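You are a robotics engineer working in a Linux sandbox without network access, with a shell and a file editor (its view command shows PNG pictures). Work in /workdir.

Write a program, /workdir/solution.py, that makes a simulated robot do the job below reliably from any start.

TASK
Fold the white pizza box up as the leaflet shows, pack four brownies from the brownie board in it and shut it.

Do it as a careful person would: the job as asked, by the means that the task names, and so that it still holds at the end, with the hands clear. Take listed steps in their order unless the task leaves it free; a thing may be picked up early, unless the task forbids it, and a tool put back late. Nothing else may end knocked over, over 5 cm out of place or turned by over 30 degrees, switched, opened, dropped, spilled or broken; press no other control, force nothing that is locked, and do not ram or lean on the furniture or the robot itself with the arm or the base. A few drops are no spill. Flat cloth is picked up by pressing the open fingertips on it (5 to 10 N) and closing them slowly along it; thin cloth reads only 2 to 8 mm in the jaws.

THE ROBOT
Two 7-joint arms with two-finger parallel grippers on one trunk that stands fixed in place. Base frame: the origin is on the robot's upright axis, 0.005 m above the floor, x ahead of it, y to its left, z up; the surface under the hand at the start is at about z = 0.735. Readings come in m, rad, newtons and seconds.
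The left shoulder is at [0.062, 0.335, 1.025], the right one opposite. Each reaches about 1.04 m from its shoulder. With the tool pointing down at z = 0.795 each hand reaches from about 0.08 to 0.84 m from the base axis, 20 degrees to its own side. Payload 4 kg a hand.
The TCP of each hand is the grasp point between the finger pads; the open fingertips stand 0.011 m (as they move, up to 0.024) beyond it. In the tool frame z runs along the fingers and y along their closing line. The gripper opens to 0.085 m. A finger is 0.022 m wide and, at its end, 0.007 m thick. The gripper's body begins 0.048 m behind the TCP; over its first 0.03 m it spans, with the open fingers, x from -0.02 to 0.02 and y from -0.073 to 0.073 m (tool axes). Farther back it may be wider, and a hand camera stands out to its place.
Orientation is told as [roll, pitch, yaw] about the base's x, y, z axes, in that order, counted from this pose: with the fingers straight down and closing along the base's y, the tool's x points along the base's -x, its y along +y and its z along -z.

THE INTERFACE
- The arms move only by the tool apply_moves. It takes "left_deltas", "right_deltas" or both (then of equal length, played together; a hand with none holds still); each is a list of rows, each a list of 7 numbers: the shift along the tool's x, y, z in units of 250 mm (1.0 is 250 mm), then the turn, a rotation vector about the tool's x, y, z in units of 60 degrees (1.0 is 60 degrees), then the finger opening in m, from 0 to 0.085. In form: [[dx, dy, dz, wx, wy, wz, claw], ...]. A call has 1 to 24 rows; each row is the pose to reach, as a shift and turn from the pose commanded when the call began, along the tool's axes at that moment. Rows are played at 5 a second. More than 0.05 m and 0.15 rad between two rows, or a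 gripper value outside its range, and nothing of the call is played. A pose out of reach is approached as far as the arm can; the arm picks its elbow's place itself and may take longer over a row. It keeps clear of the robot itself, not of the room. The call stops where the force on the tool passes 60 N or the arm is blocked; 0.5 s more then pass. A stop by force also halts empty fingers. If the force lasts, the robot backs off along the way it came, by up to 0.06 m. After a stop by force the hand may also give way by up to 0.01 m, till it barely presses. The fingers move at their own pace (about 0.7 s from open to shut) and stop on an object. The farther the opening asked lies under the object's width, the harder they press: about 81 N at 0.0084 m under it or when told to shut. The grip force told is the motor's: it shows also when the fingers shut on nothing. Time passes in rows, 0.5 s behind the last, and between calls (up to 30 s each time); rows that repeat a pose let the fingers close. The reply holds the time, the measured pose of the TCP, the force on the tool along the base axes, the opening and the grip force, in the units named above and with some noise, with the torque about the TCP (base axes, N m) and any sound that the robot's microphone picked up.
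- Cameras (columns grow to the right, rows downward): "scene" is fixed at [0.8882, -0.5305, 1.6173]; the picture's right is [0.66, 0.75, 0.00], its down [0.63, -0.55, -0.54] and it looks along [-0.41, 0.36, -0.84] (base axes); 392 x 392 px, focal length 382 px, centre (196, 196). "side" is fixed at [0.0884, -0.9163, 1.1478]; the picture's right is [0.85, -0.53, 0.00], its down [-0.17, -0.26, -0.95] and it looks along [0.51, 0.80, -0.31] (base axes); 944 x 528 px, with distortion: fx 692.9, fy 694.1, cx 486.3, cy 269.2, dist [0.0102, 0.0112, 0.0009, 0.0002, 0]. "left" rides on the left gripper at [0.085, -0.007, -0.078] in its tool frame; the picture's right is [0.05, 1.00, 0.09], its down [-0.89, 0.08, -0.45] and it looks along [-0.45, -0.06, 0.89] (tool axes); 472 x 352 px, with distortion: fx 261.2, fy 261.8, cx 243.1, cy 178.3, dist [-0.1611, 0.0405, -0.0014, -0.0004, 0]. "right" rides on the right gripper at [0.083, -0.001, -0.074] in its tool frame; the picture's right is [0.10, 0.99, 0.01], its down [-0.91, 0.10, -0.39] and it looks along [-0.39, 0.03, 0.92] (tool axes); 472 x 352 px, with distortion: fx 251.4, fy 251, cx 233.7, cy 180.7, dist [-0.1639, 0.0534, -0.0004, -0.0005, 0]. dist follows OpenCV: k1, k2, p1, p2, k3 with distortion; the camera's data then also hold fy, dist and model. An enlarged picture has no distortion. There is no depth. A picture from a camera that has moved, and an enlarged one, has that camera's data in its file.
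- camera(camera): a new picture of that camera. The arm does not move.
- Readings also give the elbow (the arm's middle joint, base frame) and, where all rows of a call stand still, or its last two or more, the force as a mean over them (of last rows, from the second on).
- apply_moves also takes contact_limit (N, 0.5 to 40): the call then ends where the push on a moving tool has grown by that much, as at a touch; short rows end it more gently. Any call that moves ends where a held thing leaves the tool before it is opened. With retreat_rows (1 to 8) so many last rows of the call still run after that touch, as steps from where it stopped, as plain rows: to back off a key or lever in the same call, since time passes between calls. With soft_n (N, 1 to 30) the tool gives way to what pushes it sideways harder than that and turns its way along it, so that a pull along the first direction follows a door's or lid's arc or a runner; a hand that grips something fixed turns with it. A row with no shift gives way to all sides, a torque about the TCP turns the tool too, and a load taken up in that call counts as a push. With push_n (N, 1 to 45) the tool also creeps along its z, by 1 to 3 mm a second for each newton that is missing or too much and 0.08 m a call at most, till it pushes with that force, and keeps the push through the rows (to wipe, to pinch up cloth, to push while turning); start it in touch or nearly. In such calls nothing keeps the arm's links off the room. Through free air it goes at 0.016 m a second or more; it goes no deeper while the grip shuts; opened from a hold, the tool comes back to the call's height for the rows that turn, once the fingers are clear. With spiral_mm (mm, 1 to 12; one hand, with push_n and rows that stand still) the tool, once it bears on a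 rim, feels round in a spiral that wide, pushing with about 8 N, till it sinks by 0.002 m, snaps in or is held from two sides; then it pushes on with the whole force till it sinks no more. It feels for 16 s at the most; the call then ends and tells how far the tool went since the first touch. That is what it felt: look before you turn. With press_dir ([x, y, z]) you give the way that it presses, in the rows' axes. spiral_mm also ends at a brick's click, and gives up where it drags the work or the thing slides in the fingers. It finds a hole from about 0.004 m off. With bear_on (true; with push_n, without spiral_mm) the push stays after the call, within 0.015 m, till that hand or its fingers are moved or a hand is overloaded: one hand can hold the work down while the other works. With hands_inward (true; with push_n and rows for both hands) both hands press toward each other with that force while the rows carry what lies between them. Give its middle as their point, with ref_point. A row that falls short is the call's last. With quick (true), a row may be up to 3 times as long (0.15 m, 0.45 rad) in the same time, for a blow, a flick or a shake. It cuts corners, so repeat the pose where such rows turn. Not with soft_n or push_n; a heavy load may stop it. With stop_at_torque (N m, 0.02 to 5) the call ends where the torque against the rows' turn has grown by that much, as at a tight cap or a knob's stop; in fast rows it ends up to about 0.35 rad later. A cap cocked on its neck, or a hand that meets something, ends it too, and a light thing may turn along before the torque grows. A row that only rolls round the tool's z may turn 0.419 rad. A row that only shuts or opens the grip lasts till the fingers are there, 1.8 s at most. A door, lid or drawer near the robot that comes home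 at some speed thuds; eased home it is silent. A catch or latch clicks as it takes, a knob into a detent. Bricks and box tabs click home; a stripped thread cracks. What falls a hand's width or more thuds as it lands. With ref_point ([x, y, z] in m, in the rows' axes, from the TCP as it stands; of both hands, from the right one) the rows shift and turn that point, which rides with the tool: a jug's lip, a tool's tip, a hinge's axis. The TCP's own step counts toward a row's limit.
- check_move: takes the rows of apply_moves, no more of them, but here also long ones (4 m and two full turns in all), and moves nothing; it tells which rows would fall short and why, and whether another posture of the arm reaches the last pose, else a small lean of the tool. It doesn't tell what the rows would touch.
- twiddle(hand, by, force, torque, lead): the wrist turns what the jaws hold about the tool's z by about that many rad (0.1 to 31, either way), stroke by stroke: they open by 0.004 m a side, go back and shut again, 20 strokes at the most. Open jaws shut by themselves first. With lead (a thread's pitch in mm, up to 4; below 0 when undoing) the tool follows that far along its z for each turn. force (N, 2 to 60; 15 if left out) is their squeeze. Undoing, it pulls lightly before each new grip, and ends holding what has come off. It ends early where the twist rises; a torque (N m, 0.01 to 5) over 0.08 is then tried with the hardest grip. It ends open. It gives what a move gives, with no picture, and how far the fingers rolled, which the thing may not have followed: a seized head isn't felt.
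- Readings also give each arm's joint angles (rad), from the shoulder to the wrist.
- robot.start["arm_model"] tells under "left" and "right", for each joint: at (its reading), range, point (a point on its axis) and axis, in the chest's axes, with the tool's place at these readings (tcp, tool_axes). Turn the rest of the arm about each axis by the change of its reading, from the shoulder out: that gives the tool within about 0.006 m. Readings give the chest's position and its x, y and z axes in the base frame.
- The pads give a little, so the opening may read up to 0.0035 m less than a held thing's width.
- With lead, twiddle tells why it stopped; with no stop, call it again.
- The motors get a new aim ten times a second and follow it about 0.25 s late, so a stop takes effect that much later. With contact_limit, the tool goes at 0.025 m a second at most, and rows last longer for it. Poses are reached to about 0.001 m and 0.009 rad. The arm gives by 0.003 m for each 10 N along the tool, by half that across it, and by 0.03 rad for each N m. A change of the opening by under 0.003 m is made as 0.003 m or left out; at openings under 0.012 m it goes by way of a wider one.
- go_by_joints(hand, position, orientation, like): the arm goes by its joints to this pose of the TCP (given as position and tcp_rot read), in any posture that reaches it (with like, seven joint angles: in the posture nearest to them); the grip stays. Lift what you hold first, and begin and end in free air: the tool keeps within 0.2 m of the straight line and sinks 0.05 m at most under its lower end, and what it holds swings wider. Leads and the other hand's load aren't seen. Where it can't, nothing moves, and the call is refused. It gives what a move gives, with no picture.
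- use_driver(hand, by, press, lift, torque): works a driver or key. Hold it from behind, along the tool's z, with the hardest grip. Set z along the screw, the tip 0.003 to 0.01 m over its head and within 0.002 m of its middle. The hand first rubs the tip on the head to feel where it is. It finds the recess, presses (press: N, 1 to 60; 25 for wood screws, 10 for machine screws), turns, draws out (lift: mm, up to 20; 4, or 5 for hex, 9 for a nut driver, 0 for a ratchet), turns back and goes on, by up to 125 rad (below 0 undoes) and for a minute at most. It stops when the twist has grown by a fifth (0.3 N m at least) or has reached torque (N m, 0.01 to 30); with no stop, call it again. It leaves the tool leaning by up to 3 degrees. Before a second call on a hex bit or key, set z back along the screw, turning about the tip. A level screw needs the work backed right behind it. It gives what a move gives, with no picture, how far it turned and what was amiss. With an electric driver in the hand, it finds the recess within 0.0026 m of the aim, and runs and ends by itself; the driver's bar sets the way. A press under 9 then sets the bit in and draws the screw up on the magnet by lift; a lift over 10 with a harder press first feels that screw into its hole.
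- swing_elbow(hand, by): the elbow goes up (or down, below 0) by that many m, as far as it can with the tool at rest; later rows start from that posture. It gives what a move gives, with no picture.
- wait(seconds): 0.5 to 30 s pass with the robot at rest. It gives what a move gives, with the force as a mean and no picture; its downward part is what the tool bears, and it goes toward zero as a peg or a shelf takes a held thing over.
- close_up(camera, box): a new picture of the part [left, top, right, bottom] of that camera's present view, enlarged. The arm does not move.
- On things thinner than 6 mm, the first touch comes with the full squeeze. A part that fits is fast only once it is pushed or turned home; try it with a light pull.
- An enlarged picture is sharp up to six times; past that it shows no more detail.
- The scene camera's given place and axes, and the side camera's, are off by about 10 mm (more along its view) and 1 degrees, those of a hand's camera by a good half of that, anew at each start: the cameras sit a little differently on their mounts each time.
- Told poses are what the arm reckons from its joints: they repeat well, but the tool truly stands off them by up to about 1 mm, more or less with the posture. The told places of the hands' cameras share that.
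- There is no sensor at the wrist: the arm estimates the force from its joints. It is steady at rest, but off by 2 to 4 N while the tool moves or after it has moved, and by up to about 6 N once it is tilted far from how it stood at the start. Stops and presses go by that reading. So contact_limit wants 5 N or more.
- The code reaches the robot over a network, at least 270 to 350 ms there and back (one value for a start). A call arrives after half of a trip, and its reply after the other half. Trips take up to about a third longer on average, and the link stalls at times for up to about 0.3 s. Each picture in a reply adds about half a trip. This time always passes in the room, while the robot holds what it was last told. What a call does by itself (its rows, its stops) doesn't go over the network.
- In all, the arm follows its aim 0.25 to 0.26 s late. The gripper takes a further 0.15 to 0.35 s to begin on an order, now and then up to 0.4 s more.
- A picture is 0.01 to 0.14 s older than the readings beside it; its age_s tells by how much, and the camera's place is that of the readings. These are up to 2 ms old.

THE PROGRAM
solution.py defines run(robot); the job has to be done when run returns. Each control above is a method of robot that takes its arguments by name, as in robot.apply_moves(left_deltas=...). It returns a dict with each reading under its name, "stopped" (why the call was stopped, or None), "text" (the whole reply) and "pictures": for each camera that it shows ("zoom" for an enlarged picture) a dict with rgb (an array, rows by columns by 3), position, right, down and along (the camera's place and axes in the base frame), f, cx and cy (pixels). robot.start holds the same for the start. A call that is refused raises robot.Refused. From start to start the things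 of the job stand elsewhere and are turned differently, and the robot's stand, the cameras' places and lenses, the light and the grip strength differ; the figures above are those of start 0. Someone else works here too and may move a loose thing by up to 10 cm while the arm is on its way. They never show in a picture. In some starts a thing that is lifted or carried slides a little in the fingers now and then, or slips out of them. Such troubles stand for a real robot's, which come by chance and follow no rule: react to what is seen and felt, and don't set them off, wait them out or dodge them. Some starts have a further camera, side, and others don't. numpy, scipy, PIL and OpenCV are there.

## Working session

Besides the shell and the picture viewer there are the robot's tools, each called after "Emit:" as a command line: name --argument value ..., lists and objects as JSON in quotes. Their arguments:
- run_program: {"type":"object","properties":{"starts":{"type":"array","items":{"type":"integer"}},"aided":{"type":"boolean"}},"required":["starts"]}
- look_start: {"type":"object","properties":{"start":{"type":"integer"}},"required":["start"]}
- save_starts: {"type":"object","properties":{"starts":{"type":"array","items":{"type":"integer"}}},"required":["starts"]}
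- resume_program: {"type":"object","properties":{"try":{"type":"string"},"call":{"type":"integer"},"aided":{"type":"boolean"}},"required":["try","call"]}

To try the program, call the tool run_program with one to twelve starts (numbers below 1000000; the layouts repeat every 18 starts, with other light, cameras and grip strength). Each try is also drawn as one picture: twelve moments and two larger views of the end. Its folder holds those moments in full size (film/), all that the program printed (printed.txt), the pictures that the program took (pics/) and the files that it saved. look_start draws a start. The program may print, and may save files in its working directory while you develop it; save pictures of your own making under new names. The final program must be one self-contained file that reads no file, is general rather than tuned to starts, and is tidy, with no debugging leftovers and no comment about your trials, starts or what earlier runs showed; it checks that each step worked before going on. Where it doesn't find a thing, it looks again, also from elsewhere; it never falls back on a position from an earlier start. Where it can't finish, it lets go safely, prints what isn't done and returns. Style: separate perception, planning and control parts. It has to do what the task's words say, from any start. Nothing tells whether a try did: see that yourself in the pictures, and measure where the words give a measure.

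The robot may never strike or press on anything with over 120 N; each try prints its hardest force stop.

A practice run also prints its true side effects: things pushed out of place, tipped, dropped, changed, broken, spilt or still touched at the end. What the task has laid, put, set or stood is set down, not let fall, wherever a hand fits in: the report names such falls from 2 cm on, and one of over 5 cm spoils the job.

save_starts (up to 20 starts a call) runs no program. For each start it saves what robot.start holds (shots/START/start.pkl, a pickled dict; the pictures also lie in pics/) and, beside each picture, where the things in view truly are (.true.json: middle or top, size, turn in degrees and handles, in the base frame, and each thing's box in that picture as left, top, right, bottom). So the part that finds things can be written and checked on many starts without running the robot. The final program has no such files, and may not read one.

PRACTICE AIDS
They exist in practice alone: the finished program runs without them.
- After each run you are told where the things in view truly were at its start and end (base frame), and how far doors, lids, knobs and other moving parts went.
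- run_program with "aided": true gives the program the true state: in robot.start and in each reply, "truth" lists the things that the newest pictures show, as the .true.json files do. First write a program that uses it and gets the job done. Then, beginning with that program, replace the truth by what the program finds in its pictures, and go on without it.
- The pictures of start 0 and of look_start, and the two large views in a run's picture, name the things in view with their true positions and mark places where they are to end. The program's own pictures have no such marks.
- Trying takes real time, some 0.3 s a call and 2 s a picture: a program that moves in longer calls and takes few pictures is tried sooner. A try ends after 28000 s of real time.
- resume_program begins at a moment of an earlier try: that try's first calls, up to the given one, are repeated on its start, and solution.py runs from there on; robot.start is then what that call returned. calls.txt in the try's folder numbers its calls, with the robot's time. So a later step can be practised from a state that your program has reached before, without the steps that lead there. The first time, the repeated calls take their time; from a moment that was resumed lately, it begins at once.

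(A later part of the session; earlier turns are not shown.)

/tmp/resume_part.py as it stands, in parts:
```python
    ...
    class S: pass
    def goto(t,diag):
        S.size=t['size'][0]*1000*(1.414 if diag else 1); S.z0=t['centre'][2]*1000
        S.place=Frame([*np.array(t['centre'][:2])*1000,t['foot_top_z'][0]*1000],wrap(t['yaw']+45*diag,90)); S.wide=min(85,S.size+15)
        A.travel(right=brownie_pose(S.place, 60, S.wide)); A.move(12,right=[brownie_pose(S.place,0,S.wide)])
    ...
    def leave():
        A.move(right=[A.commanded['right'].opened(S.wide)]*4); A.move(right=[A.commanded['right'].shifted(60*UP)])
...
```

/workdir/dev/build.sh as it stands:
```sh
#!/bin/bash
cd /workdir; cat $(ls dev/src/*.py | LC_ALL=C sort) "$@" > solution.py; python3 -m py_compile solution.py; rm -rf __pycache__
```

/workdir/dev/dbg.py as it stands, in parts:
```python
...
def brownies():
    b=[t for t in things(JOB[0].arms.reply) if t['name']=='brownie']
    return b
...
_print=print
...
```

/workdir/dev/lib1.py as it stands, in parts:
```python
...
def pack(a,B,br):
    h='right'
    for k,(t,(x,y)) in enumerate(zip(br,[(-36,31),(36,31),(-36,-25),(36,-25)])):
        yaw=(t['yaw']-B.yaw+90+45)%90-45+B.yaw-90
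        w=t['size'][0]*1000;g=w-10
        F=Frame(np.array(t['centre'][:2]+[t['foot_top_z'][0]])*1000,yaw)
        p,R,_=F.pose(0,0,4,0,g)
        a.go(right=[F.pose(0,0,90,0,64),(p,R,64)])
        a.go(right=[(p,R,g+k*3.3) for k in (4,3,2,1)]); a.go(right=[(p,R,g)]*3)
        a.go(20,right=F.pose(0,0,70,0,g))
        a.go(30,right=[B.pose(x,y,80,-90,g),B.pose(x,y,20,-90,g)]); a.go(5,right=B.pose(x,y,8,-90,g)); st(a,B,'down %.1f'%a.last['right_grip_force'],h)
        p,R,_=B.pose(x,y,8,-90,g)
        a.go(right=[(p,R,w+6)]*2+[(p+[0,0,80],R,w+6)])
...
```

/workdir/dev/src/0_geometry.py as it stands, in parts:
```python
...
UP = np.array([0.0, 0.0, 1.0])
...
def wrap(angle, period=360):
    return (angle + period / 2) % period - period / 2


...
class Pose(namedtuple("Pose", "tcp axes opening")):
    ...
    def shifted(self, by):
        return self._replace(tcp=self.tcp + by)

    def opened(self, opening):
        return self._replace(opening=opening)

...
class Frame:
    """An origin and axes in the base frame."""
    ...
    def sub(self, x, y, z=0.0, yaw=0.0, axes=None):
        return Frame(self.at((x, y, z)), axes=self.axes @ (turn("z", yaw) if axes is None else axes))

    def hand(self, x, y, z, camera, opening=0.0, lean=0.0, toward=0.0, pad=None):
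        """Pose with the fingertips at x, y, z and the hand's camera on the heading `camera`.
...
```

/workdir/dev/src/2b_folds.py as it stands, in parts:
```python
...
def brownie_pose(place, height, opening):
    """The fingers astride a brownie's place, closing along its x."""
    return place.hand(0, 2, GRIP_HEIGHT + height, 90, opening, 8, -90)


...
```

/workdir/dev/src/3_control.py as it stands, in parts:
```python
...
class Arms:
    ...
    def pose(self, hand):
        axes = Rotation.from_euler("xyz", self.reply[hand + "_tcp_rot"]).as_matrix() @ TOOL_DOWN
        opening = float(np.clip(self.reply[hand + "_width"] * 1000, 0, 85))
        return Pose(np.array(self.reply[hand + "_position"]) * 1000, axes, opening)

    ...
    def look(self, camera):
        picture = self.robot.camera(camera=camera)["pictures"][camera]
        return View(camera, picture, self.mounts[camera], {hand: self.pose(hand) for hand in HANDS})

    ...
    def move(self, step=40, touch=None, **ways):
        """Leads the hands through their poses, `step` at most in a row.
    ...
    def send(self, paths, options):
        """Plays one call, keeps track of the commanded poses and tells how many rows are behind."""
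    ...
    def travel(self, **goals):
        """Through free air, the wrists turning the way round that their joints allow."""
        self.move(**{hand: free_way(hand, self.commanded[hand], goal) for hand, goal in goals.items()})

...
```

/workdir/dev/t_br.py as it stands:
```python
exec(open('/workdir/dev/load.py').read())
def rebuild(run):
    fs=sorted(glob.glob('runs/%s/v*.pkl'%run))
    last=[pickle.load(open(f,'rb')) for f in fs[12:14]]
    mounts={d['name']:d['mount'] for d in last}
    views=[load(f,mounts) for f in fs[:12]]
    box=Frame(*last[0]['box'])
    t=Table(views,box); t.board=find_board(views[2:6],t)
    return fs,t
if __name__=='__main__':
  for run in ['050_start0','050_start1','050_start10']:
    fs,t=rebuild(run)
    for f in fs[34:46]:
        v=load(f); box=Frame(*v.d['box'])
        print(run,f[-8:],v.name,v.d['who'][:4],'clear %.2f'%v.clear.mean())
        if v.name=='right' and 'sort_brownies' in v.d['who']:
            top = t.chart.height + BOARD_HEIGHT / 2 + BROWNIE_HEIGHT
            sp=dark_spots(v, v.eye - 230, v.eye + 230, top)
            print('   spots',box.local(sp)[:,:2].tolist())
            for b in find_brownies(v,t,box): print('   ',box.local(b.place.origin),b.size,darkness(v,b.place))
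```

```bash
cd /workdir && for d in runs/05[1-9]* runs/06* runs/07*; do n=$(wc -c < $d/printed.txt); echo -n "$(basename $d):$n:$(wc -l < $d/calls.txt) "; done; echo; grep -l "brownie_pose(\(S\.\)\?place" runs/*/solution.py | wc -l; sed -n '330,345p' runs/096_start2/calls.txt | cut -c1-200
```

```text
051_start6:0:177 052_start6:0:165 053_start6:0:158 054_start6:0:165 055_start6:0:162 056_start6:0:163 057_start6:0:162 058_start6:0:166 059_start0:419:412 059_start1:348:483 059_start2:375:267 059_start3:375:297 059_start4:362:445 059_start5:375:271 060_start2:744:139 061_start2:2373:173 062_start2:1961:168 063_start2:1963:170 064_start2:2416:174 065_start2:1882:171 066_start0:36:407 066_start11:782:511 066_start12:787:486 066_start7:137:451 066_start8:36:416 066_start9:351:269 067_start8:424:409 068_start8:1109:324 069_start8:345:322 070_start8:713:550 071_start8:693:401 072_start8:660:686 073_start1:864:607 074_start1:513:969 075_start1:922:901 076_start1:550:478 077_start1:809:631 078_start9:520:215 079_start7:770:272 
76
330 724.5 s apply_moves
331 725.9 s apply_moves
332 726.9 s apply_moves
333 729.5 s apply_moves
334 731.1 s apply_moves
335 732.9 s apply_moves
336 735.5 s apply_moves
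337 737.1 s apply_moves
338 738.7 s apply_moves
339 741.3 s apply_moves
340 742.9 s apply_moves
341 744.4 s apply_moves
342 745.4 s apply_moves
343 748.0 s apply_moves
344 749.7 s apply_moves
345 751.3 s apply_moves
```

```bash
cd /workdir && for r in 070 072 073 074 075 076 077; do echo == $r; cat runs/${r}_start*/printed.txt | cut -c1-420 | head -5; done; sed -n '/^def code0/,/^def run/p' runs/075_start1/solution.py | tail -22 | cut -c1-200; tail -25 runs/077_start1/solution.py | cut -c1-200
```

```text
== 070
[-0.3, 2.8, 5.9] ..!6/0.7 ...6/1.6 ...5/1.6 ...5/0.2 ...5/1.1 ...6/1.6 ...6/0.7 ...5/1.2 ...5/1.1 ...5/0.4 ...5/0.4 ...6/1.2 ...6/0.9 ...5/0.6 ...5/0.4 ...5/1.0 ...6/0.9 ...6/0.3 ...6/0.1 ...6/0.5
[4.5] .4/1.3 .4/1.8 .5/1.3 .5/1.6 .2/0.9 .4/0.8 .4/1.4 .4/1.3 .4/1.3 .4/1.6 .4/1.2 .4/1.1 .4/1.1 .4/0.9 .4/1.2 .4/0.7 .4/0.9 .4/0.7 .4/1.4 .4/1.1 .4/1.3 .4/1.1 .4/1.0 .4/0.8 .4/0.7 .4/1.1 .4/1.1 .4/1.6 .4/1.1 .4/0.4 .4/0.7 .4/0.6 .4/0.9 .4/1.3 .4/1.6 .4/1.6
[7.5] .8/9.6 .7/1.1 .6/0.9 .6/1.0 .7/1.5 .7/1.0 .7/1.7 .7/1.2 .6/1.0 .6/0.5 .7/1.1 .7/1.3 .7/1.0 .7/1.2 .6/1.0 .6/0.5 .7/1.1 .7/1.3 .7/1.3 .6/0.7 .6/1.1 .7/1.0 .7/0.9 .7/1.1 .6/1.4 .7/0.8 .7/1.0 .7/1.7 .7/0.9 .6/1.5 .7/1.2 .7/0.8 .7/1.2 .7/1.0 .6/1.0 .7/1.4
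== 072
[-6, 2] F0.8 0.3 -0.1 -0.5 -0.1 -0.5 -0.5 -0.9 -0.1 -0.1 -0.5 -0.5 -0.5 -0.1 -0.1
[-1, 2.2] F0.5 -0.7 -0.7(8/5) -0.7 -0.3 -0.3 -0.3 -0.7 -0.7 -0.7 -0.3 -0.3 -0.3 -0.7 -0.7
[-6, 4.5] F0.4 -0.3 -1.1(5/25) -0.3 -0.3 -0.3 -0.7 -1.1 -1.1 -0.3 -0.7 -0.7 -0.7 -1.1 0.1
[-6, 7.5] F1.9 -0.2 -0.2 1.0 -0.2 1.4 0.2 -0.2 1.0 -0.2 1.4 0.2 -0.2 0.6 1.4
[-6, 10] F3.9 -0.3 1.2 -0.3 0.5 0.9 -0.7 0.9 -0.3 1.6 0.9 -0.3 1.2 -0.3 0.9
== 073
45.0 7.5 7.5 6.8/2.3 6.8/1.7 6.5/0.4! 7.6/1.2 6.8/0.9 8.3/1.4 6.5/1.0(4/1)! 7.6/1.1 6.8/1.3 8.6/1.4 6.8/1.2 9.0/1.3 6.8/1.0(14/9)! 9.0/1.5 7.6/0.8 6.8/0.4 9.0/0.6 9.0/0.9 6.8/1.0(15/8)! 6.8/0.9 9.0/0.8 6.1/0.0(13/11)!
45.0 10 10 8.6/2.9 8.6/3.3 8.3/3.3 9.7/0.9(8/3)! 9.4/0.4 9.7/0.7(12/4)! 9.0/1.4! 9.7/0.7 9.4/0.2 10.1/1.3 9.7/1.2 9.4/0.7 10.4/1.2 9.7/0.8(9/5)! 9.4/0.8 9.4/0.8(10/5)! 9.0/1.1(16/10)! 9.4/1.1(12/20)! 9.7/1.7(10/4)! 11.5/0.8 9.4/1.3(16/11)! 9.4/0.2
45.0 8 6.6 5.8/1.8 6.1/2.1 5.8/1.5 6.1/2.2 5.8/1.4 6.1/1.7 6.5/1.1(-1/0) 6.1/0.8 6.1/1.0 6.1/1.0 7.9/1.1 6.5/1.2 6.1/1.3 6.1/1.0 5.8/2.0 7.9/0.9 6.5/0.8 6.1/1.1 6.5/1.1 5.8/1.3 6.1/0.9 5.8/1.6
45.0 9.5 6.3 5.4/1.8 5.8/1.5 5.8/1.5 5.8/0.9 5.8/0.9 5.8/1.8 5.8/1.6 7.9/1.7 1.4/2.0(5/0) 5.4/1.2 6.1/1.0 5.8/0.8 6.1/1.0(-4/0) 5.8/1.2 2.5/1.5(5/0) 5.4/0.6 6.1/1.1 5.8/0.8 5.8/0.3 6.5/0.1 5.8/1.1 5.4/0.7
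== 074
45.0 31.8
45.0 27.1
45.0 24.8
45.0 26.8
d3 !......+.......+..!. [-1.  -0.3  0.3] F0.9
== 075
air 1 0/0 0/0 0/0 0/0 0/0 0/0 0/0 0/0 0/0 0/0 0/0 0/0 0/0 0/0
air 2 0/0 0/0 0/0 0/0 0/0 0/0 0/0 0/0 0/0 0/0 0/0 0/0 0/0 0/0
air 3 0/0 0/0 0/0 0/0 0/0 0/0 0/0 0/0 0/0 0/0 0/0 0/0 0/0 0/0
1 -1/2 -1/2! -1/2! -0/3 -1/2 -1/2 -1/3 -2/3!! -1/2 -1/3 -0/1 -1/2 -1/1 -1/2 -1/2 -1/2 -1/1 -0/2 -1/2 -1/3
2 0/2+ -0/1 -0/3 -1/3 -1/2 -1/2 1/6! -1/2 -1/10 -2/4 -1/5 -1/2 4/15! -1/2 -1/3 -1/3 -2/5 -1/1 7/9! 1/5!
== 076
[6, 6, 13] t1.7 11.9/4.4 11.5/4.0 11.5/4.2 11.5/4.4 11.9/5.5 11.5/4.0 11.2/3.8 13.0/1.1(12/4)! 12.6/1.0 12.2/1.1 12.6/1.1 12.6/0.5(18/0)!
[13] t1.5 11.9/4.6 11.2/4.8 11.5/5.4 11.2/4.1 11.5/4.5 11.9/3.8 11.9/3.9 11.5/3.4 13.0/1.2(12/3)! 12.6/1.2 12.2/1.2(14/7)!
[10, 10, 10, 10, 8.8] t1.9 8.3/3.5 8.6/1.1! 8.3/1.6(7/0) 9.7/1.3 9.4/0.9 8.3/1.1(10/1) 9.4/1.0 9.7/1.3 9.4/0.9 8.6/1.2 10.1/1.5(8/0) 9.7/0.9 9.4/1.2 10.1/0.9 9.7/0.9 9.4/1.0 10.1/0.8 9.7/1.7 9.4/0.6 8.6/1.4(8/0)
[10.5, 10.5, 10.5, 10.5, 7.2] t2.4 6.1/0.8 6.5/1.3! 6.1/1.1 6.1/0.5 6.5/0.6!
== 077
[1.2] 0.7/0.7 [0 t0] 1.1/0.5 0.7/0.6 0.7/0.6 1.1/0.6 1.1/0.7 0.7/1.0 0.7/0.4 1.1/1.1 [-5 t0] 1.1/0.5 0.7/1.3 0.7/0.1 1.1/0.9 1.1/0.5 0.7/0.8 0.7/0.3 1.1/0.7 [-1 t0] 0.7/1.0 0.7/0.1 1.1/1.3
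[2.2] 1.8/0.6 [-2 t0] 3.2/0.9(3/3) 1.8/0.9 1.8/0.3 3.2/1.2 1.8/1.4 1.8/0.2 1.4/1.5(10/6)! 1.8/0.7 [-1 t0] 1.8/0.8 1.4/1.2 1.8/1.2 1.4/1.1 1.4/1.2 1.8/1.1 1.4/0.3 1.4/1.0 [-2 t0] 2.2/0.6 1.8/0.1 1.1/0.9
[3.2] 2.5/1.3 [-2 t0] 2.5/0.9 4.7/1.0 2.9/1.5 2.5/1.3 3.2/1.2 4.0/1.3 3.2/1.3 4.0/1.1 [-1 t0] 2.5/0.9 4.0/1.4 2.5/0.6 4.0/1.5! 2.9/1.3(9/12)! 2.5/1.0 4.7/1.2 4.7/1.6 [-1 t0] 2.2/1.0 3.2/1.0 2.5/1.0
[1.2, 1.2, 1.2, 1.2, 1.2, 2.9] 2.9/1.6 [-1 t0] 3.2/0.7 2.5/1.1(2/3) 2.9/1.5 3.2/0.8 2.9/0.2 2.9/1.6 3.2/1.1 4.0/1.4 [0 t0] 3.2/0.9 3.2/1.2 3.2/1.4 2.9/1.1 3.2/1.1 3.2/0.8 2.5/0.5! 3.2/1.0 [-2 t0] 1.4/0.1 1.4/0.0 1.4/0.1
        REP=20; PATS=[[1.2],[2.2],[3.2],[1.2]*5+[2.9]]
        A.move(right=[A.pose('right').shifted(160*UP).opened(85)])
        A.look('right')
        B=[t for t in brownies() if t['centre'][1]<0]
        def near(p):
            A.look('right'); t=min(brownies(),key=lambda t:np.linalg.norm(np.array(t['centre'])*1000-p.origin)); return t
        for t,qs in zip(B,PATS):
            size=t['size'][0]*1000
            place=Frame([*np.array(t['centre'][:2])*1000,t['foot_top_z'][0]*1000],wrap(t['yaw'],90)); z0=t['centre'][2]*1000
            A.travel(right=brownie_pose(place, 60, size + 15)); A.move(12,right=[brownie_pose(place,0,size+15)])
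            o=[]
            for k in range(REP):
                A.move(right=[brownie_pose(place,0,size+8)]*4); c=NCALL[0]
                A.move(right=[brownie_pose(place,0,size-q) for q in qs]); a=size-A.pose('right').opening; g=A.grip('right')
                w=size-qs[-1]
                A.move(right=[brownie_pose(place,0,w)]*9); b=size-A.pose('right').opening; f=A.grip('right')
                o.append('%.1f/%.1f'%(b,f)+('(%.0f/%.0f)'%(a,g) if abs(a-b)>.9 or g>f+1.5 else '')+'!'*(NCALL[0]-c-2))
                if k%8==0:
                    A.move(10,right=[brownie_pose(place,18,w)]+[brownie_pose(place.sub(0,y,yaw=y),18,w) for y in (20,-20,20,-20,20,0)]*2)
                    t=near(place); o.append('[%.0f t%d]'%(t['centre'][2]*1000-z0-18,t['tilt'])); A.move(5,right=[brownie_pose(place,0,w)])
            print(qs,*o)
            A.move(right=[brownie_pose(place,0,size+12)]*2); A.move(right=[brownie_pose(place, 60, size + 15)])
    except Exception as e:
        print('FAILED',e); log(traceback.format_exc()[-600:])
    log('END',' '.join('%s=%d'%kv for kv in sorted(SEEN.items())))
```

```bash
cd /workdir && cat > /tmp/head2 <<'E'
A.move(right=[A.pose('right').shifted(160*UP).opened(85)])
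A.look('right')
B=[t for t in brownies() if t['centre'][1]<0.02]
def near(p): return min(brownies(),key=lambda t:np.linalg.norm(np.array(t['centre'])*1000-p))
def trial(t,diag,q,z=4,lean=8,y=2,step=10):
    t=near(np.array(t['centre'])*1000); z0=t['centre'][2]*1000
    size=t['size'][0]*1000*(1.414 if diag else 1); wide=min(85,size+15)
    pl=Frame([*np.array(t['centre'][:2])*1000,t['foot_top_z'][0]*1000],wrap(t['yaw']+45*diag,90))
    P=lambda h,w,pl=pl:pl.hand(0,y,z+h,90,w,lean,-90)
    A.travel(right=P(45,wide)); A.move(12,right=[P(0,wide)]+[P(0,size+8)]*4); c=NCALL[0]
    w=size-q; A.move(right=[P(0,w)]); A.move(right=[P(0,w)]*9); e='!'*(NCALL[0]-c-2); f=A.reply['right_grip_force']
    d=lambda:near(pl.origin)['centre'][2]*1000-z0-18
    A.move(step,right=[P(18,w)]); a=d()
    A.move(20,right=[P(18,w,pl.sub(0,k,yaw=k)) for k in (10,-10,10,-10,10,0) if a>-15]+[P(18,w)]*15); b=d(); u=near(pl.origin)
    A.move(5,right=[P(-b if b>-15 else 18,w)]); A.move(right=[A.commanded['right'].opened(wide)]*4+[P(45,wide)])
    return '%.0f,%.0f/%.1f%s'%(a,b,f,e)+(' t%d'%u['tilt'] if u['tilt']>2 else '')
E
(cat /tmp/head2; cat <<'E'
for c in [(0,3,4),(0,3,13),(0,3,1.5,0,0),(0,3,4,8,2,2),(0,3,9,0,0),(1,5,4,8,1),(1,9.5,4,8,1),(1,9.5,4,0,0),(1,9.5,12,0,0),(0,3,4),(0,3,13)]:
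    _print(c,*[trial(t,*c) for t in B],sep='  ')
E
) > /tmp/c1; python3 dev/resume.py 081_2:62:283 "$(cat /tmp/c1)"
```

```text
[('081_2:62:283', 634.4)]
```

Emit:
resume_program --try "081_start2" --call 283 --aided true

```text
start 2: the program ran to its end; ended at 1560 s after 402 calls; force stops 0; side effects: brownie broken; picture: runs/097_start2/film.png
truly, at the start (base frame, m): white pizza box middle [0.477, 0.198, 0.736], turned -92.0 degrees; brownie middle [0.445, -0.04, 0.761], turned -142.0 degrees; white pizza box inside top [0.479, 0.198, 0.737], turned -92.0 degrees; brownie middle [0.418, -0.147, 0.761], turned 60.0 degrees; brownie middle [0.503, -0.207, 0.761], turned -26.0 degrees; brownie middle [0.539, -0.077, 0.761], turned -102.0 degrees; brownie board middle [0.472, -0.126, 0.741], turned 67.0 degrees; white pizza box back wall middle [0.575, 0.194, 0.736], turned to -0.0 degrees (shut 90.0, open 0.0); white pizza box right side middle [0.473, 0.09, 0.736], turned to 0.0 degrees (shut 90.0, open 0.0); white pizza box right back ear middle [0.57, 0.086, 0.736], turned to 0.0 degrees (shut 90.0, open 0.0); box leaflet middle [0.759, -0.16, 0.867], turned -87.0 degrees; white pizza box front wall middle [0.379, 0.202, 0.736], turned to -0.0 degrees (shut 90.0, open 0.0); white pizza box left side middle [0.481, 0.306, 0.736], turned to 0.0 degrees (shut 90.0, open 0.0); white pizza box left back ear middle [0.579, 0.302, 0.736], turned to 0.0 degrees (shut 90.0, open 0.0); white pizza box lid middle [0.668, 0.191, 0.736], turned to 0.0 degrees (shut 90.0, open 0.0); white pizza box right front ear middle [0.372, 0.094, 0.736], turned to -0.0 degrees (shut 90.0, open 0.0)
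truly, at the end (base frame, m): white pizza box middle [0.459, 0.189, 0.736], turned -30.0 degrees; brownie middle [0.447, -0.077, 0.758], turned -140.0 degrees; white pizza box inside top [0.46, 0.19, 0.737], turned -30.0 degrees; brownie middle [0.421, -0.138, 0.761], turned 74.0 degrees; brownie middle [0.499, -0.203, 0.761], turned -21.0 degrees; brownie middle [0.541, -0.08, 0.761], turned -99.0 degrees; brownie board middle [0.472, -0.126, 0.741], turned 67.0 degrees; white pizza box lid flap middle [0.534, 0.316, 0.909], turned to 49.7 degrees (shut 90.0, open 0.0); white pizza box left lid wing middle [0.45, 0.334, 0.834], turned to 92.0 degrees (shut 90.0, open 0.0); box leaflet middle [0.759, -0.16, 0.867], turned -87.0 degrees; white pizza box lid middle [0.527, 0.305, 0.827], turned to 41.1 degrees (shut 90.0, open 0.0); white pizza box right side middle [0.534, 0.145, 0.758], turned to 89.5 degrees (shut 90.0, open 0.0); white pizza box wall top middle [0.422, 0.125, 0.78], turned to 81.2 degrees (shut 90.0, open 0.0); white pizza box front wall middle [0.42, 0.123, 0.758], turned to 89.4 degrees (shut 90.0, open 0.0); white pizza box inner wall middle [0.424, 0.129, 0.759], turned to 97.8 degrees (shut 90.0, open 0.0); white pizza box right lid wing middle [0.59, 0.252, 0.834], turned to 94.3 degrees (shut 90.0, open 0.0)
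truly, parts that move: white pizza box back wall turns from 90 (shut) to 0 (open) degrees: -0 at the start, -0 to 31.4 on the way, 31.4 at the end; white pizza box right side turns from 90 (shut) to 0 (open) degrees: 0 at the start, 0 to 89.5 on the way, 89.5 at the end; white pizza box right back ear turns from 90 (shut) to 0 (open) degrees: 0 at the start, 0 to 92.9 on the way, 92.9 at the end; white pizza box front wall turns from 90 (shut) to 0 (open) degrees: -0 at the start, -0 to 89.4 on the way, 89.4 at the end; white pizza box left side turns from 90 (shut) to 0 (open) degrees: 0 at the start, 0 to 89.7 on the way, 89.7 at the end; white pizza box left back ear turns from 90 (shut) to 0 (open) degrees: 0 at the start, 0 to 92.5 on the way, 92.5 at the end; white pizza box lid turns from 90 (shut) to 0 (open) degrees: 0 at the start, 0 to 41.1 on the way, 41.1 at the end; white pizza box right front ear turns from 90 (shut) to 0 (open) degrees: -0 at the start, -0 to -0 on the way, -0 at the end
(0, 3, 4)  -12,-18/1.0  -2,-18/1.4  -8,-18/1.8  -15,-18/0.3
(0, 3, 13)  -11,-18/1.2  -6,-18/1.5  -8,-18/0.6  -8,-18/1.7
(0, 3, 1.5, 0, 0)  -18,-18/0.0  -3,-18/0.9  -1,-18/1.9  -7,-18/0.7
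(0, 3, 4, 8, 2, 2)  -18,-18/1.8  -13,-18/1.4  -18,-18/1.0  -18,-18/0.9
(0, 3, 9, 0, 0)  -13,-18/0.7  -6,-18/1.4  -5,-18/2.0  -7,-18/0.5
(1, 5, 4, 8, 1)  -7,-18/1.7  -3,-18/0.5  -4,-18/1.4!  -4,-18/0.6
(1, 9.5, 4, 8, 1)  -8,-18/1.4  0,-1/0.6  0,-1/1.4  -1,-12/1.6
(1, 9.5, 4, 0, 0)  -2,-18/0.8!  0,-1/1.2  0,0/1.6  0,-2/1.7!
(1, 9.5, 12, 0, 0)  -2,-18/1.5  0,-1/1.0  -1,-1/0.9!  -2,-18/1.1!
(0, 3, 4)  -14,-18/1.2!  -2,-18/1.5  -5,-18/1.2  -8,-18/1.6
(0, 3, 13)  -18,-18/0.4  -7,-18/0.4  -5,-18/1.4  -8,-18/1.4
```

```bash
cd /workdir && (cat /tmp/head; cat <<'E'
P=lambda q,z=0:brownie_pose(S.place,z,S.size-q)
sq=lambda:S.size-A.pose('right').opening
PATS={'single':([8]*11,0,{}),'steps1':([-1.3,1.8,4.9]+[8]*11,0,{}),'steps4':([-1.3]*4+[1.8]*4+[4.9]*4+[8]*11,0,{}),'wiggle':([8]*11,0.4,{}),
 'ramp':(list(np.linspace(-4,8,13))+[8]*10,0,{}),'half':([-0.5]*5+[8]*11,0,{}),'quick':([8]*11,0,{'quick':True}),'two':([3]*9+[8]*11,0,{})}
R={k:[] for k in PATS}
for t in B[:3]:
    goto(t,0)
    for rep in range(10):
        for k,(qs,wig,opt) in PATS.items():
            A.move(right=[P(-8)]*4)
            A.send({'right':[P(q,wig*((i+1)%2)) for i,q in enumerate(qs)]},opt)
            m=re.search(r"stopped in row (\d+)",A.reply['text'])
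            R[k].append('!'+m.group(1) if m else '+' if sq()>8.9 else '%.0f'%A.reply['right_grip_force'] if k=='single' else '.')
    for k in R: R[k].append('|')
    leave()
for k in R: _print(k,*R[k])
E
) > /tmp/c1; python3 dev/resume.py 081_2:62:283 "$(cat /tmp/c1)"
```

```text
[('081_2:62:283', 634.4)]
```

Emit:
resume_program --try "081_start2" --call 283 --aided true

```text
start 2: the program ran to its end; ended at 2053 s after 494 calls; force stops 0; side effects: brownie broken; brownie broken; brownie broken; picture: runs/098_start2/film.png
truly, at the start (base frame, m): white pizza box middle [0.477, 0.198, 0.736], turned -92.0 degrees; brownie middle [0.445, -0.04, 0.761], turned -142.0 degrees; white pizza box inside top [0.479, 0.198, 0.737], turned -92.0 degrees; brownie middle [0.418, -0.147, 0.761], turned 60.0 degrees; brownie middle [0.503, -0.207, 0.761], turned -26.0 degrees; brownie middle [0.539, -0.077, 0.761], turned -102.0 degrees; brownie board middle [0.472, -0.126, 0.741], turned 67.0 degrees; white pizza box back wall middle [0.575, 0.194, 0.736], turned to -0.0 degrees (shut 90.0, open 0.0); white pizza box right side middle [0.473, 0.09, 0.736], turned to 0.0 degrees (shut 90.0, open 0.0); white pizza box right back ear middle [0.57, 0.086, 0.736], turned to 0.0 degrees (shut 90.0, open 0.0); box leaflet middle [0.759, -0.16, 0.867], turned -87.0 degrees; white pizza box front wall middle [0.379, 0.202, 0.736], turned to -0.0 degrees (shut 90.0, open 0.0); white pizza box left side middle [0.481, 0.306, 0.736], turned to 0.0 degrees (shut 90.0, open 0.0); white pizza box left back ear middle [0.579, 0.302, 0.736], turned to 0.0 degrees (shut 90.0, open 0.0); white pizza box lid middle [0.668, 0.191, 0.736], turned to 0.0 degrees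 (shut 90.0, open 0.0); white pizza box right front ear middle [0.372, 0.094, 0.736], turned to -0.0 degrees (shut 90.0, open 0.0)
truly, at the end (base frame, m): white pizza box middle [0.459, 0.189, 0.736], turned -30.0 degrees; brownie middle [0.445, -0.041, 0.761], turned -142.0 degrees; white pizza box inside top [0.46, 0.19, 0.737], turned -30.0 degrees; brownie middle [0.424, -0.136, 0.761], turned 60.0 degrees; brownie middle [0.508, -0.195, 0.761], turned -26.0 degrees; brownie middle [0.539, -0.077, 0.761], turned -102.0 degrees; brownie board middle [0.472, -0.126, 0.741], turned 67.0 degrees; white pizza box lid flap middle [0.534, 0.316, 0.909], turned to 49.7 degrees (shut 90.0, open 0.0); white pizza box left lid wing middle [0.45, 0.334, 0.834], turned to 92.0 degrees (shut 90.0, open 0.0); white pizza box lid middle [0.527, 0.305, 0.827], turned to 41.1 degrees (shut 90.0, open 0.0); box leaflet middle [0.759, -0.16, 0.867], turned -87.0 degrees; white pizza box right lid wing middle [0.59, 0.252, 0.834], turned to 94.3 degrees (shut 90.0, open 0.0); white pizza box left back ear middle [0.442, 0.283, 0.758], turned to 92.5 degrees (shut 90.0, open 0.0); white pizza box back wall middle [0.507, 0.271, 0.747], turned to 31.4 degrees (shut 90.0, open 0.0); white pizza box left side middle [0.384, 0.233, 0.758], turned to 89.7 degrees (shut 90.0, open 0.0); white pizza box right back ear middle [0.549, 0.219, 0.758], turned to 92.9 degrees (shut 90.0, open 0.0)
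truly, parts that move: white pizza box back wall turns from 90 (shut) to 0 (open) degrees: -0 at the start, -0 to 31.4 on the way, 31.4 at the end; white pizza box right side turns from 90 (shut) to 0 (open) degrees: 0 at the start, 0 to 89.5 on the way, 89.5 at the end; white pizza box right back ear turns from 90 (shut) to 0 (open) degrees: 0 at the start, 0 to 92.9 on the way, 92.9 at the end; white pizza box front wall turns from 90 (shut) to 0 (open) degrees: -0 at the start, -0 to 89.4 on the way, 89.4 at the end; white pizza box left side turns from 90 (shut) to 0 (open) degrees: 0 at the start, 0 to 89.7 on the way, 89.7 at the end; white pizza box left back ear turns from 90 (shut) to 0 (open) degrees: 0 at the start, 0 to 92.5 on the way, 92.5 at the end; white pizza box lid turns from 90 (shut) to 0 (open) degrees: 0 at the start, 0 to 41.1 on the way, 41.1 at the end; white pizza box right front ear turns from 90 (shut) to 0 (open) degrees: -0 at the start, -0 to -0 on the way, -0 at the end
single 2 !5 + !9 1 !9 !8 1 0 0 | 1 !9 1 1 1 1 1 1 !8 2 | !5 !8 1 !8 2 !8 !9 1 1 !8 |
steps1 . . . !9 . . . . !9 . | . . . !13 . . . !10 . + | . . !8 . . . . . + . |
steps4 !10 . . . . . . . . !20 | . !20 . + . . . . + . | . . . . . !18 . . !20 . |
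wiggle !5 . . . . . + . . !8 | !8 . . . . !9 . !8 !9 . | !11 . . + . . . . . . |
ramp . . . . . . + . . !23 | . . + + . + . !16 . !19 | . !16 . . !15 . + !15 . . |
half !10 . !10 . . !13 . . . + | + . . . . . . . . . | . . . . . . . . !12 . |
quick . !5 . . . . . . . . | . . . . . + !9 . . . | . . . . . !8 . . + . |
two . . . . . . . . . . | . . . . . . !15 . . . | . . . . . . . . . !15 |
```

```bash
cd /workdir && (cat /tmp/head; cat <<'E'
P=lambda q,z=0:brownie_pose(S.place,z,S.size-q)
sq=lambda:S.size-A.pose('right').opening
PATS={'n%dd%.1f'%(n,d):[8.7]*n+[8.7-d]*10 for n,d in ((1,1.3),(2,1.3),(3,1.3),(2,0.7),(1,2.6),(2,2.6),(1,0.1))}
R={k:[] for k in PATS}
for t in B[:3]:
    goto(t,0)
    for rep in range(11):
        for k,qs in PATS.items():
            A.move(right=[P(-8)]*4)
            A.send({'right':[P(q) for q in qs]},{})
            m=re.search(r"stopped in row (\d+)",A.reply['text'])
            R[k].append('!'+m.group(1) if m else '%.0f'%sq())
    for k in R: R[k].append('|')
    leave()
for k in R: _print(k,*R[k])
E
) > /tmp/c1; python3 dev/resume.py 081_2:62:283 "$(cat /tmp/c1)"
```

```text
[('081_2:62:283', 634.4)]
```

Emit:
resume_program --try "081_start2" --call 283 --aided true

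```text
start 2: the program ran to its end; ended at 1795 s after 476 calls; force stops 0; side effects: brownie broken; brownie broken; brownie broken; picture: runs/099_start2/film.png
truly, at the start (base frame, m): white pizza box middle [0.477, 0.198, 0.736], turned -92.0 degrees; brownie middle [0.445, -0.04, 0.761], turned -142.0 degrees; white pizza box inside top [0.479, 0.198, 0.737], turned -92.0 degrees; brownie middle [0.418, -0.147, 0.761], turned 60.0 degrees; brownie middle [0.503, -0.207, 0.761], turned -26.0 degrees; brownie middle [0.539, -0.077, 0.761], turned -102.0 degrees; brownie board middle [0.472, -0.126, 0.741], turned 67.0 degrees; white pizza box back wall middle [0.575, 0.194, 0.736], turned to -0.0 degrees (shut 90.0, open 0.0); white pizza box right side middle [0.473, 0.09, 0.736], turned to 0.0 degrees (shut 90.0, open 0.0); white pizza box right back ear middle [0.57, 0.086, 0.736], turned to 0.0 degrees (shut 90.0, open 0.0); box leaflet middle [0.759, -0.16, 0.867], turned -87.0 degrees; white pizza box front wall middle [0.379, 0.202, 0.736], turned to -0.0 degrees (shut 90.0, open 0.0); white pizza box left side middle [0.481, 0.306, 0.736], turned to 0.0 degrees (shut 90.0, open 0.0); white pizza box left back ear middle [0.579, 0.302, 0.736], turned to 0.0 degrees (shut 90.0, open 0.0); white pizza box lid middle [0.668, 0.191, 0.736], turned to 0.0 degrees (shut 90.0, open 0.0); white pizza box right front ear middle [0.372, 0.094, 0.736], turned to -0.0 degrees (shut 90.0, open 0.0)
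truly, at the end (base frame, m): white pizza box middle [0.459, 0.189, 0.736], turned -30.0 degrees; brownie middle [0.443, -0.039, 0.761], turned -142.0 degrees; white pizza box inside top [0.46, 0.19, 0.737], turned -30.0 degrees; brownie middle [0.432, -0.123, 0.761], turned 60.0 degrees; brownie middle [0.505, -0.201, 0.761], turned -26.0 degrees; brownie middle [0.539, -0.077, 0.761], turned -102.0 degrees; brownie board middle [0.472, -0.126, 0.741], turned 67.0 degrees; white pizza box lid flap middle [0.534, 0.316, 0.909], turned to 49.7 degrees (shut 90.0, open 0.0); white pizza box left lid wing middle [0.45, 0.334, 0.834], turned to 92.0 degrees (shut 90.0, open 0.0); white pizza box lid middle [0.527, 0.305, 0.827], turned to 41.1 degrees (shut 90.0, open 0.0); box leaflet middle [0.759, -0.16, 0.867], turned -87.0 degrees; white pizza box right lid wing middle [0.59, 0.252, 0.834], turned to 94.3 degrees (shut 90.0, open 0.0); white pizza box left back ear middle [0.442, 0.283, 0.758], turned to 92.5 degrees (shut 90.0, open 0.0); white pizza box back wall middle [0.507, 0.271, 0.747], turned to 31.4 degrees (shut 90.0, open 0.0); white pizza box left side middle [0.384, 0.233, 0.758], turned to 89.7 degrees (shut 90.0, open 0.0); white pizza box right back ear middle [0.549, 0.219, 0.758], turned to 92.9 degrees (shut 90.0, open 0.0)
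truly, parts that move: white pizza box back wall turns from 90 (shut) to 0 (open) degrees: -0 at the start, -0 to 31.4 on the way, 31.4 at the end; white pizza box right side turns from 90 (shut) to 0 (open) degrees: 0 at the start, 0 to 89.5 on the way, 89.5 at the end; white pizza box right back ear turns from 90 (shut) to 0 (open) degrees: 0 at the start, 0 to 92.9 on the way, 92.9 at the end; white pizza box front wall turns from 90 (shut) to 0 (open) degrees: -0 at the start, -0 to 89.4 on the way, 89.4 at the end; white pizza box left side turns from 90 (shut) to 0 (open) degrees: 0 at the start, 0 to 89.7 on the way, 89.7 at the end; white pizza box left back ear turns from 90 (shut) to 0 (open) degrees: 0 at the start, 0 to 92.5 on the way, 92.5 at the end; white pizza box lid turns from 90 (shut) to 0 (open) degrees: 0 at the start, 0 to 41.1 on the way, 41.1 at the end; white pizza box right front ear turns from 90 (shut) to 0 (open) degrees: -0 at the start, -0 to -0 on the way, -0 at the end
n1d1.3 8 8 7 7 7 8 7 7 7 7 7 | 7 7 7 7 7 7 6 6 8 7 7 | 8 7 7 7 7 7 7 8 7 7 7 |
n2d1.3 7 8 7 7 7 7 7 6 9 8 7 | 8 8 8 8 7 7 6 7 7 7 7 | 7 7 7 7 7 7 7 7 7 7 7 |
n3d1.3 8 8 8 8 8 9 9 8 9 8 8 | 8 8 8 8 8 8 8 9 8 7 9 | 8 8 8 8 8 8 8 8 8 8 7 |
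n2d0.7 8 8 8 8 8 8 8 8 8 8 8 | 8 8 8 8 10 8 7 8 8 8 8 | 8 8 8 8 8 8 8 8 8 8 8 |
n1d2.6 6 6 6 6 6 6 6 6 6 6 6 | 6 6 6 6 6 6 5 6 6 6 6 | 6 6 6 6 6 6 6 6 6 6 6 |
n2d2.6 6 6 6 6 6 6 6 6 6 6 6 | 6 5 6 6 6 6 6 6 6 6 6 | 6 6 6 6 6 6 6 6 6 6 6 |
n1d0.1 8 10 8 10 9 !7 8 !6 !9 !8 8 | 10 !5 !9 !5 8 9 9 8 9 8 8 | !8 !9 8 8 8 8 !7 8 9 9 !8 |
```

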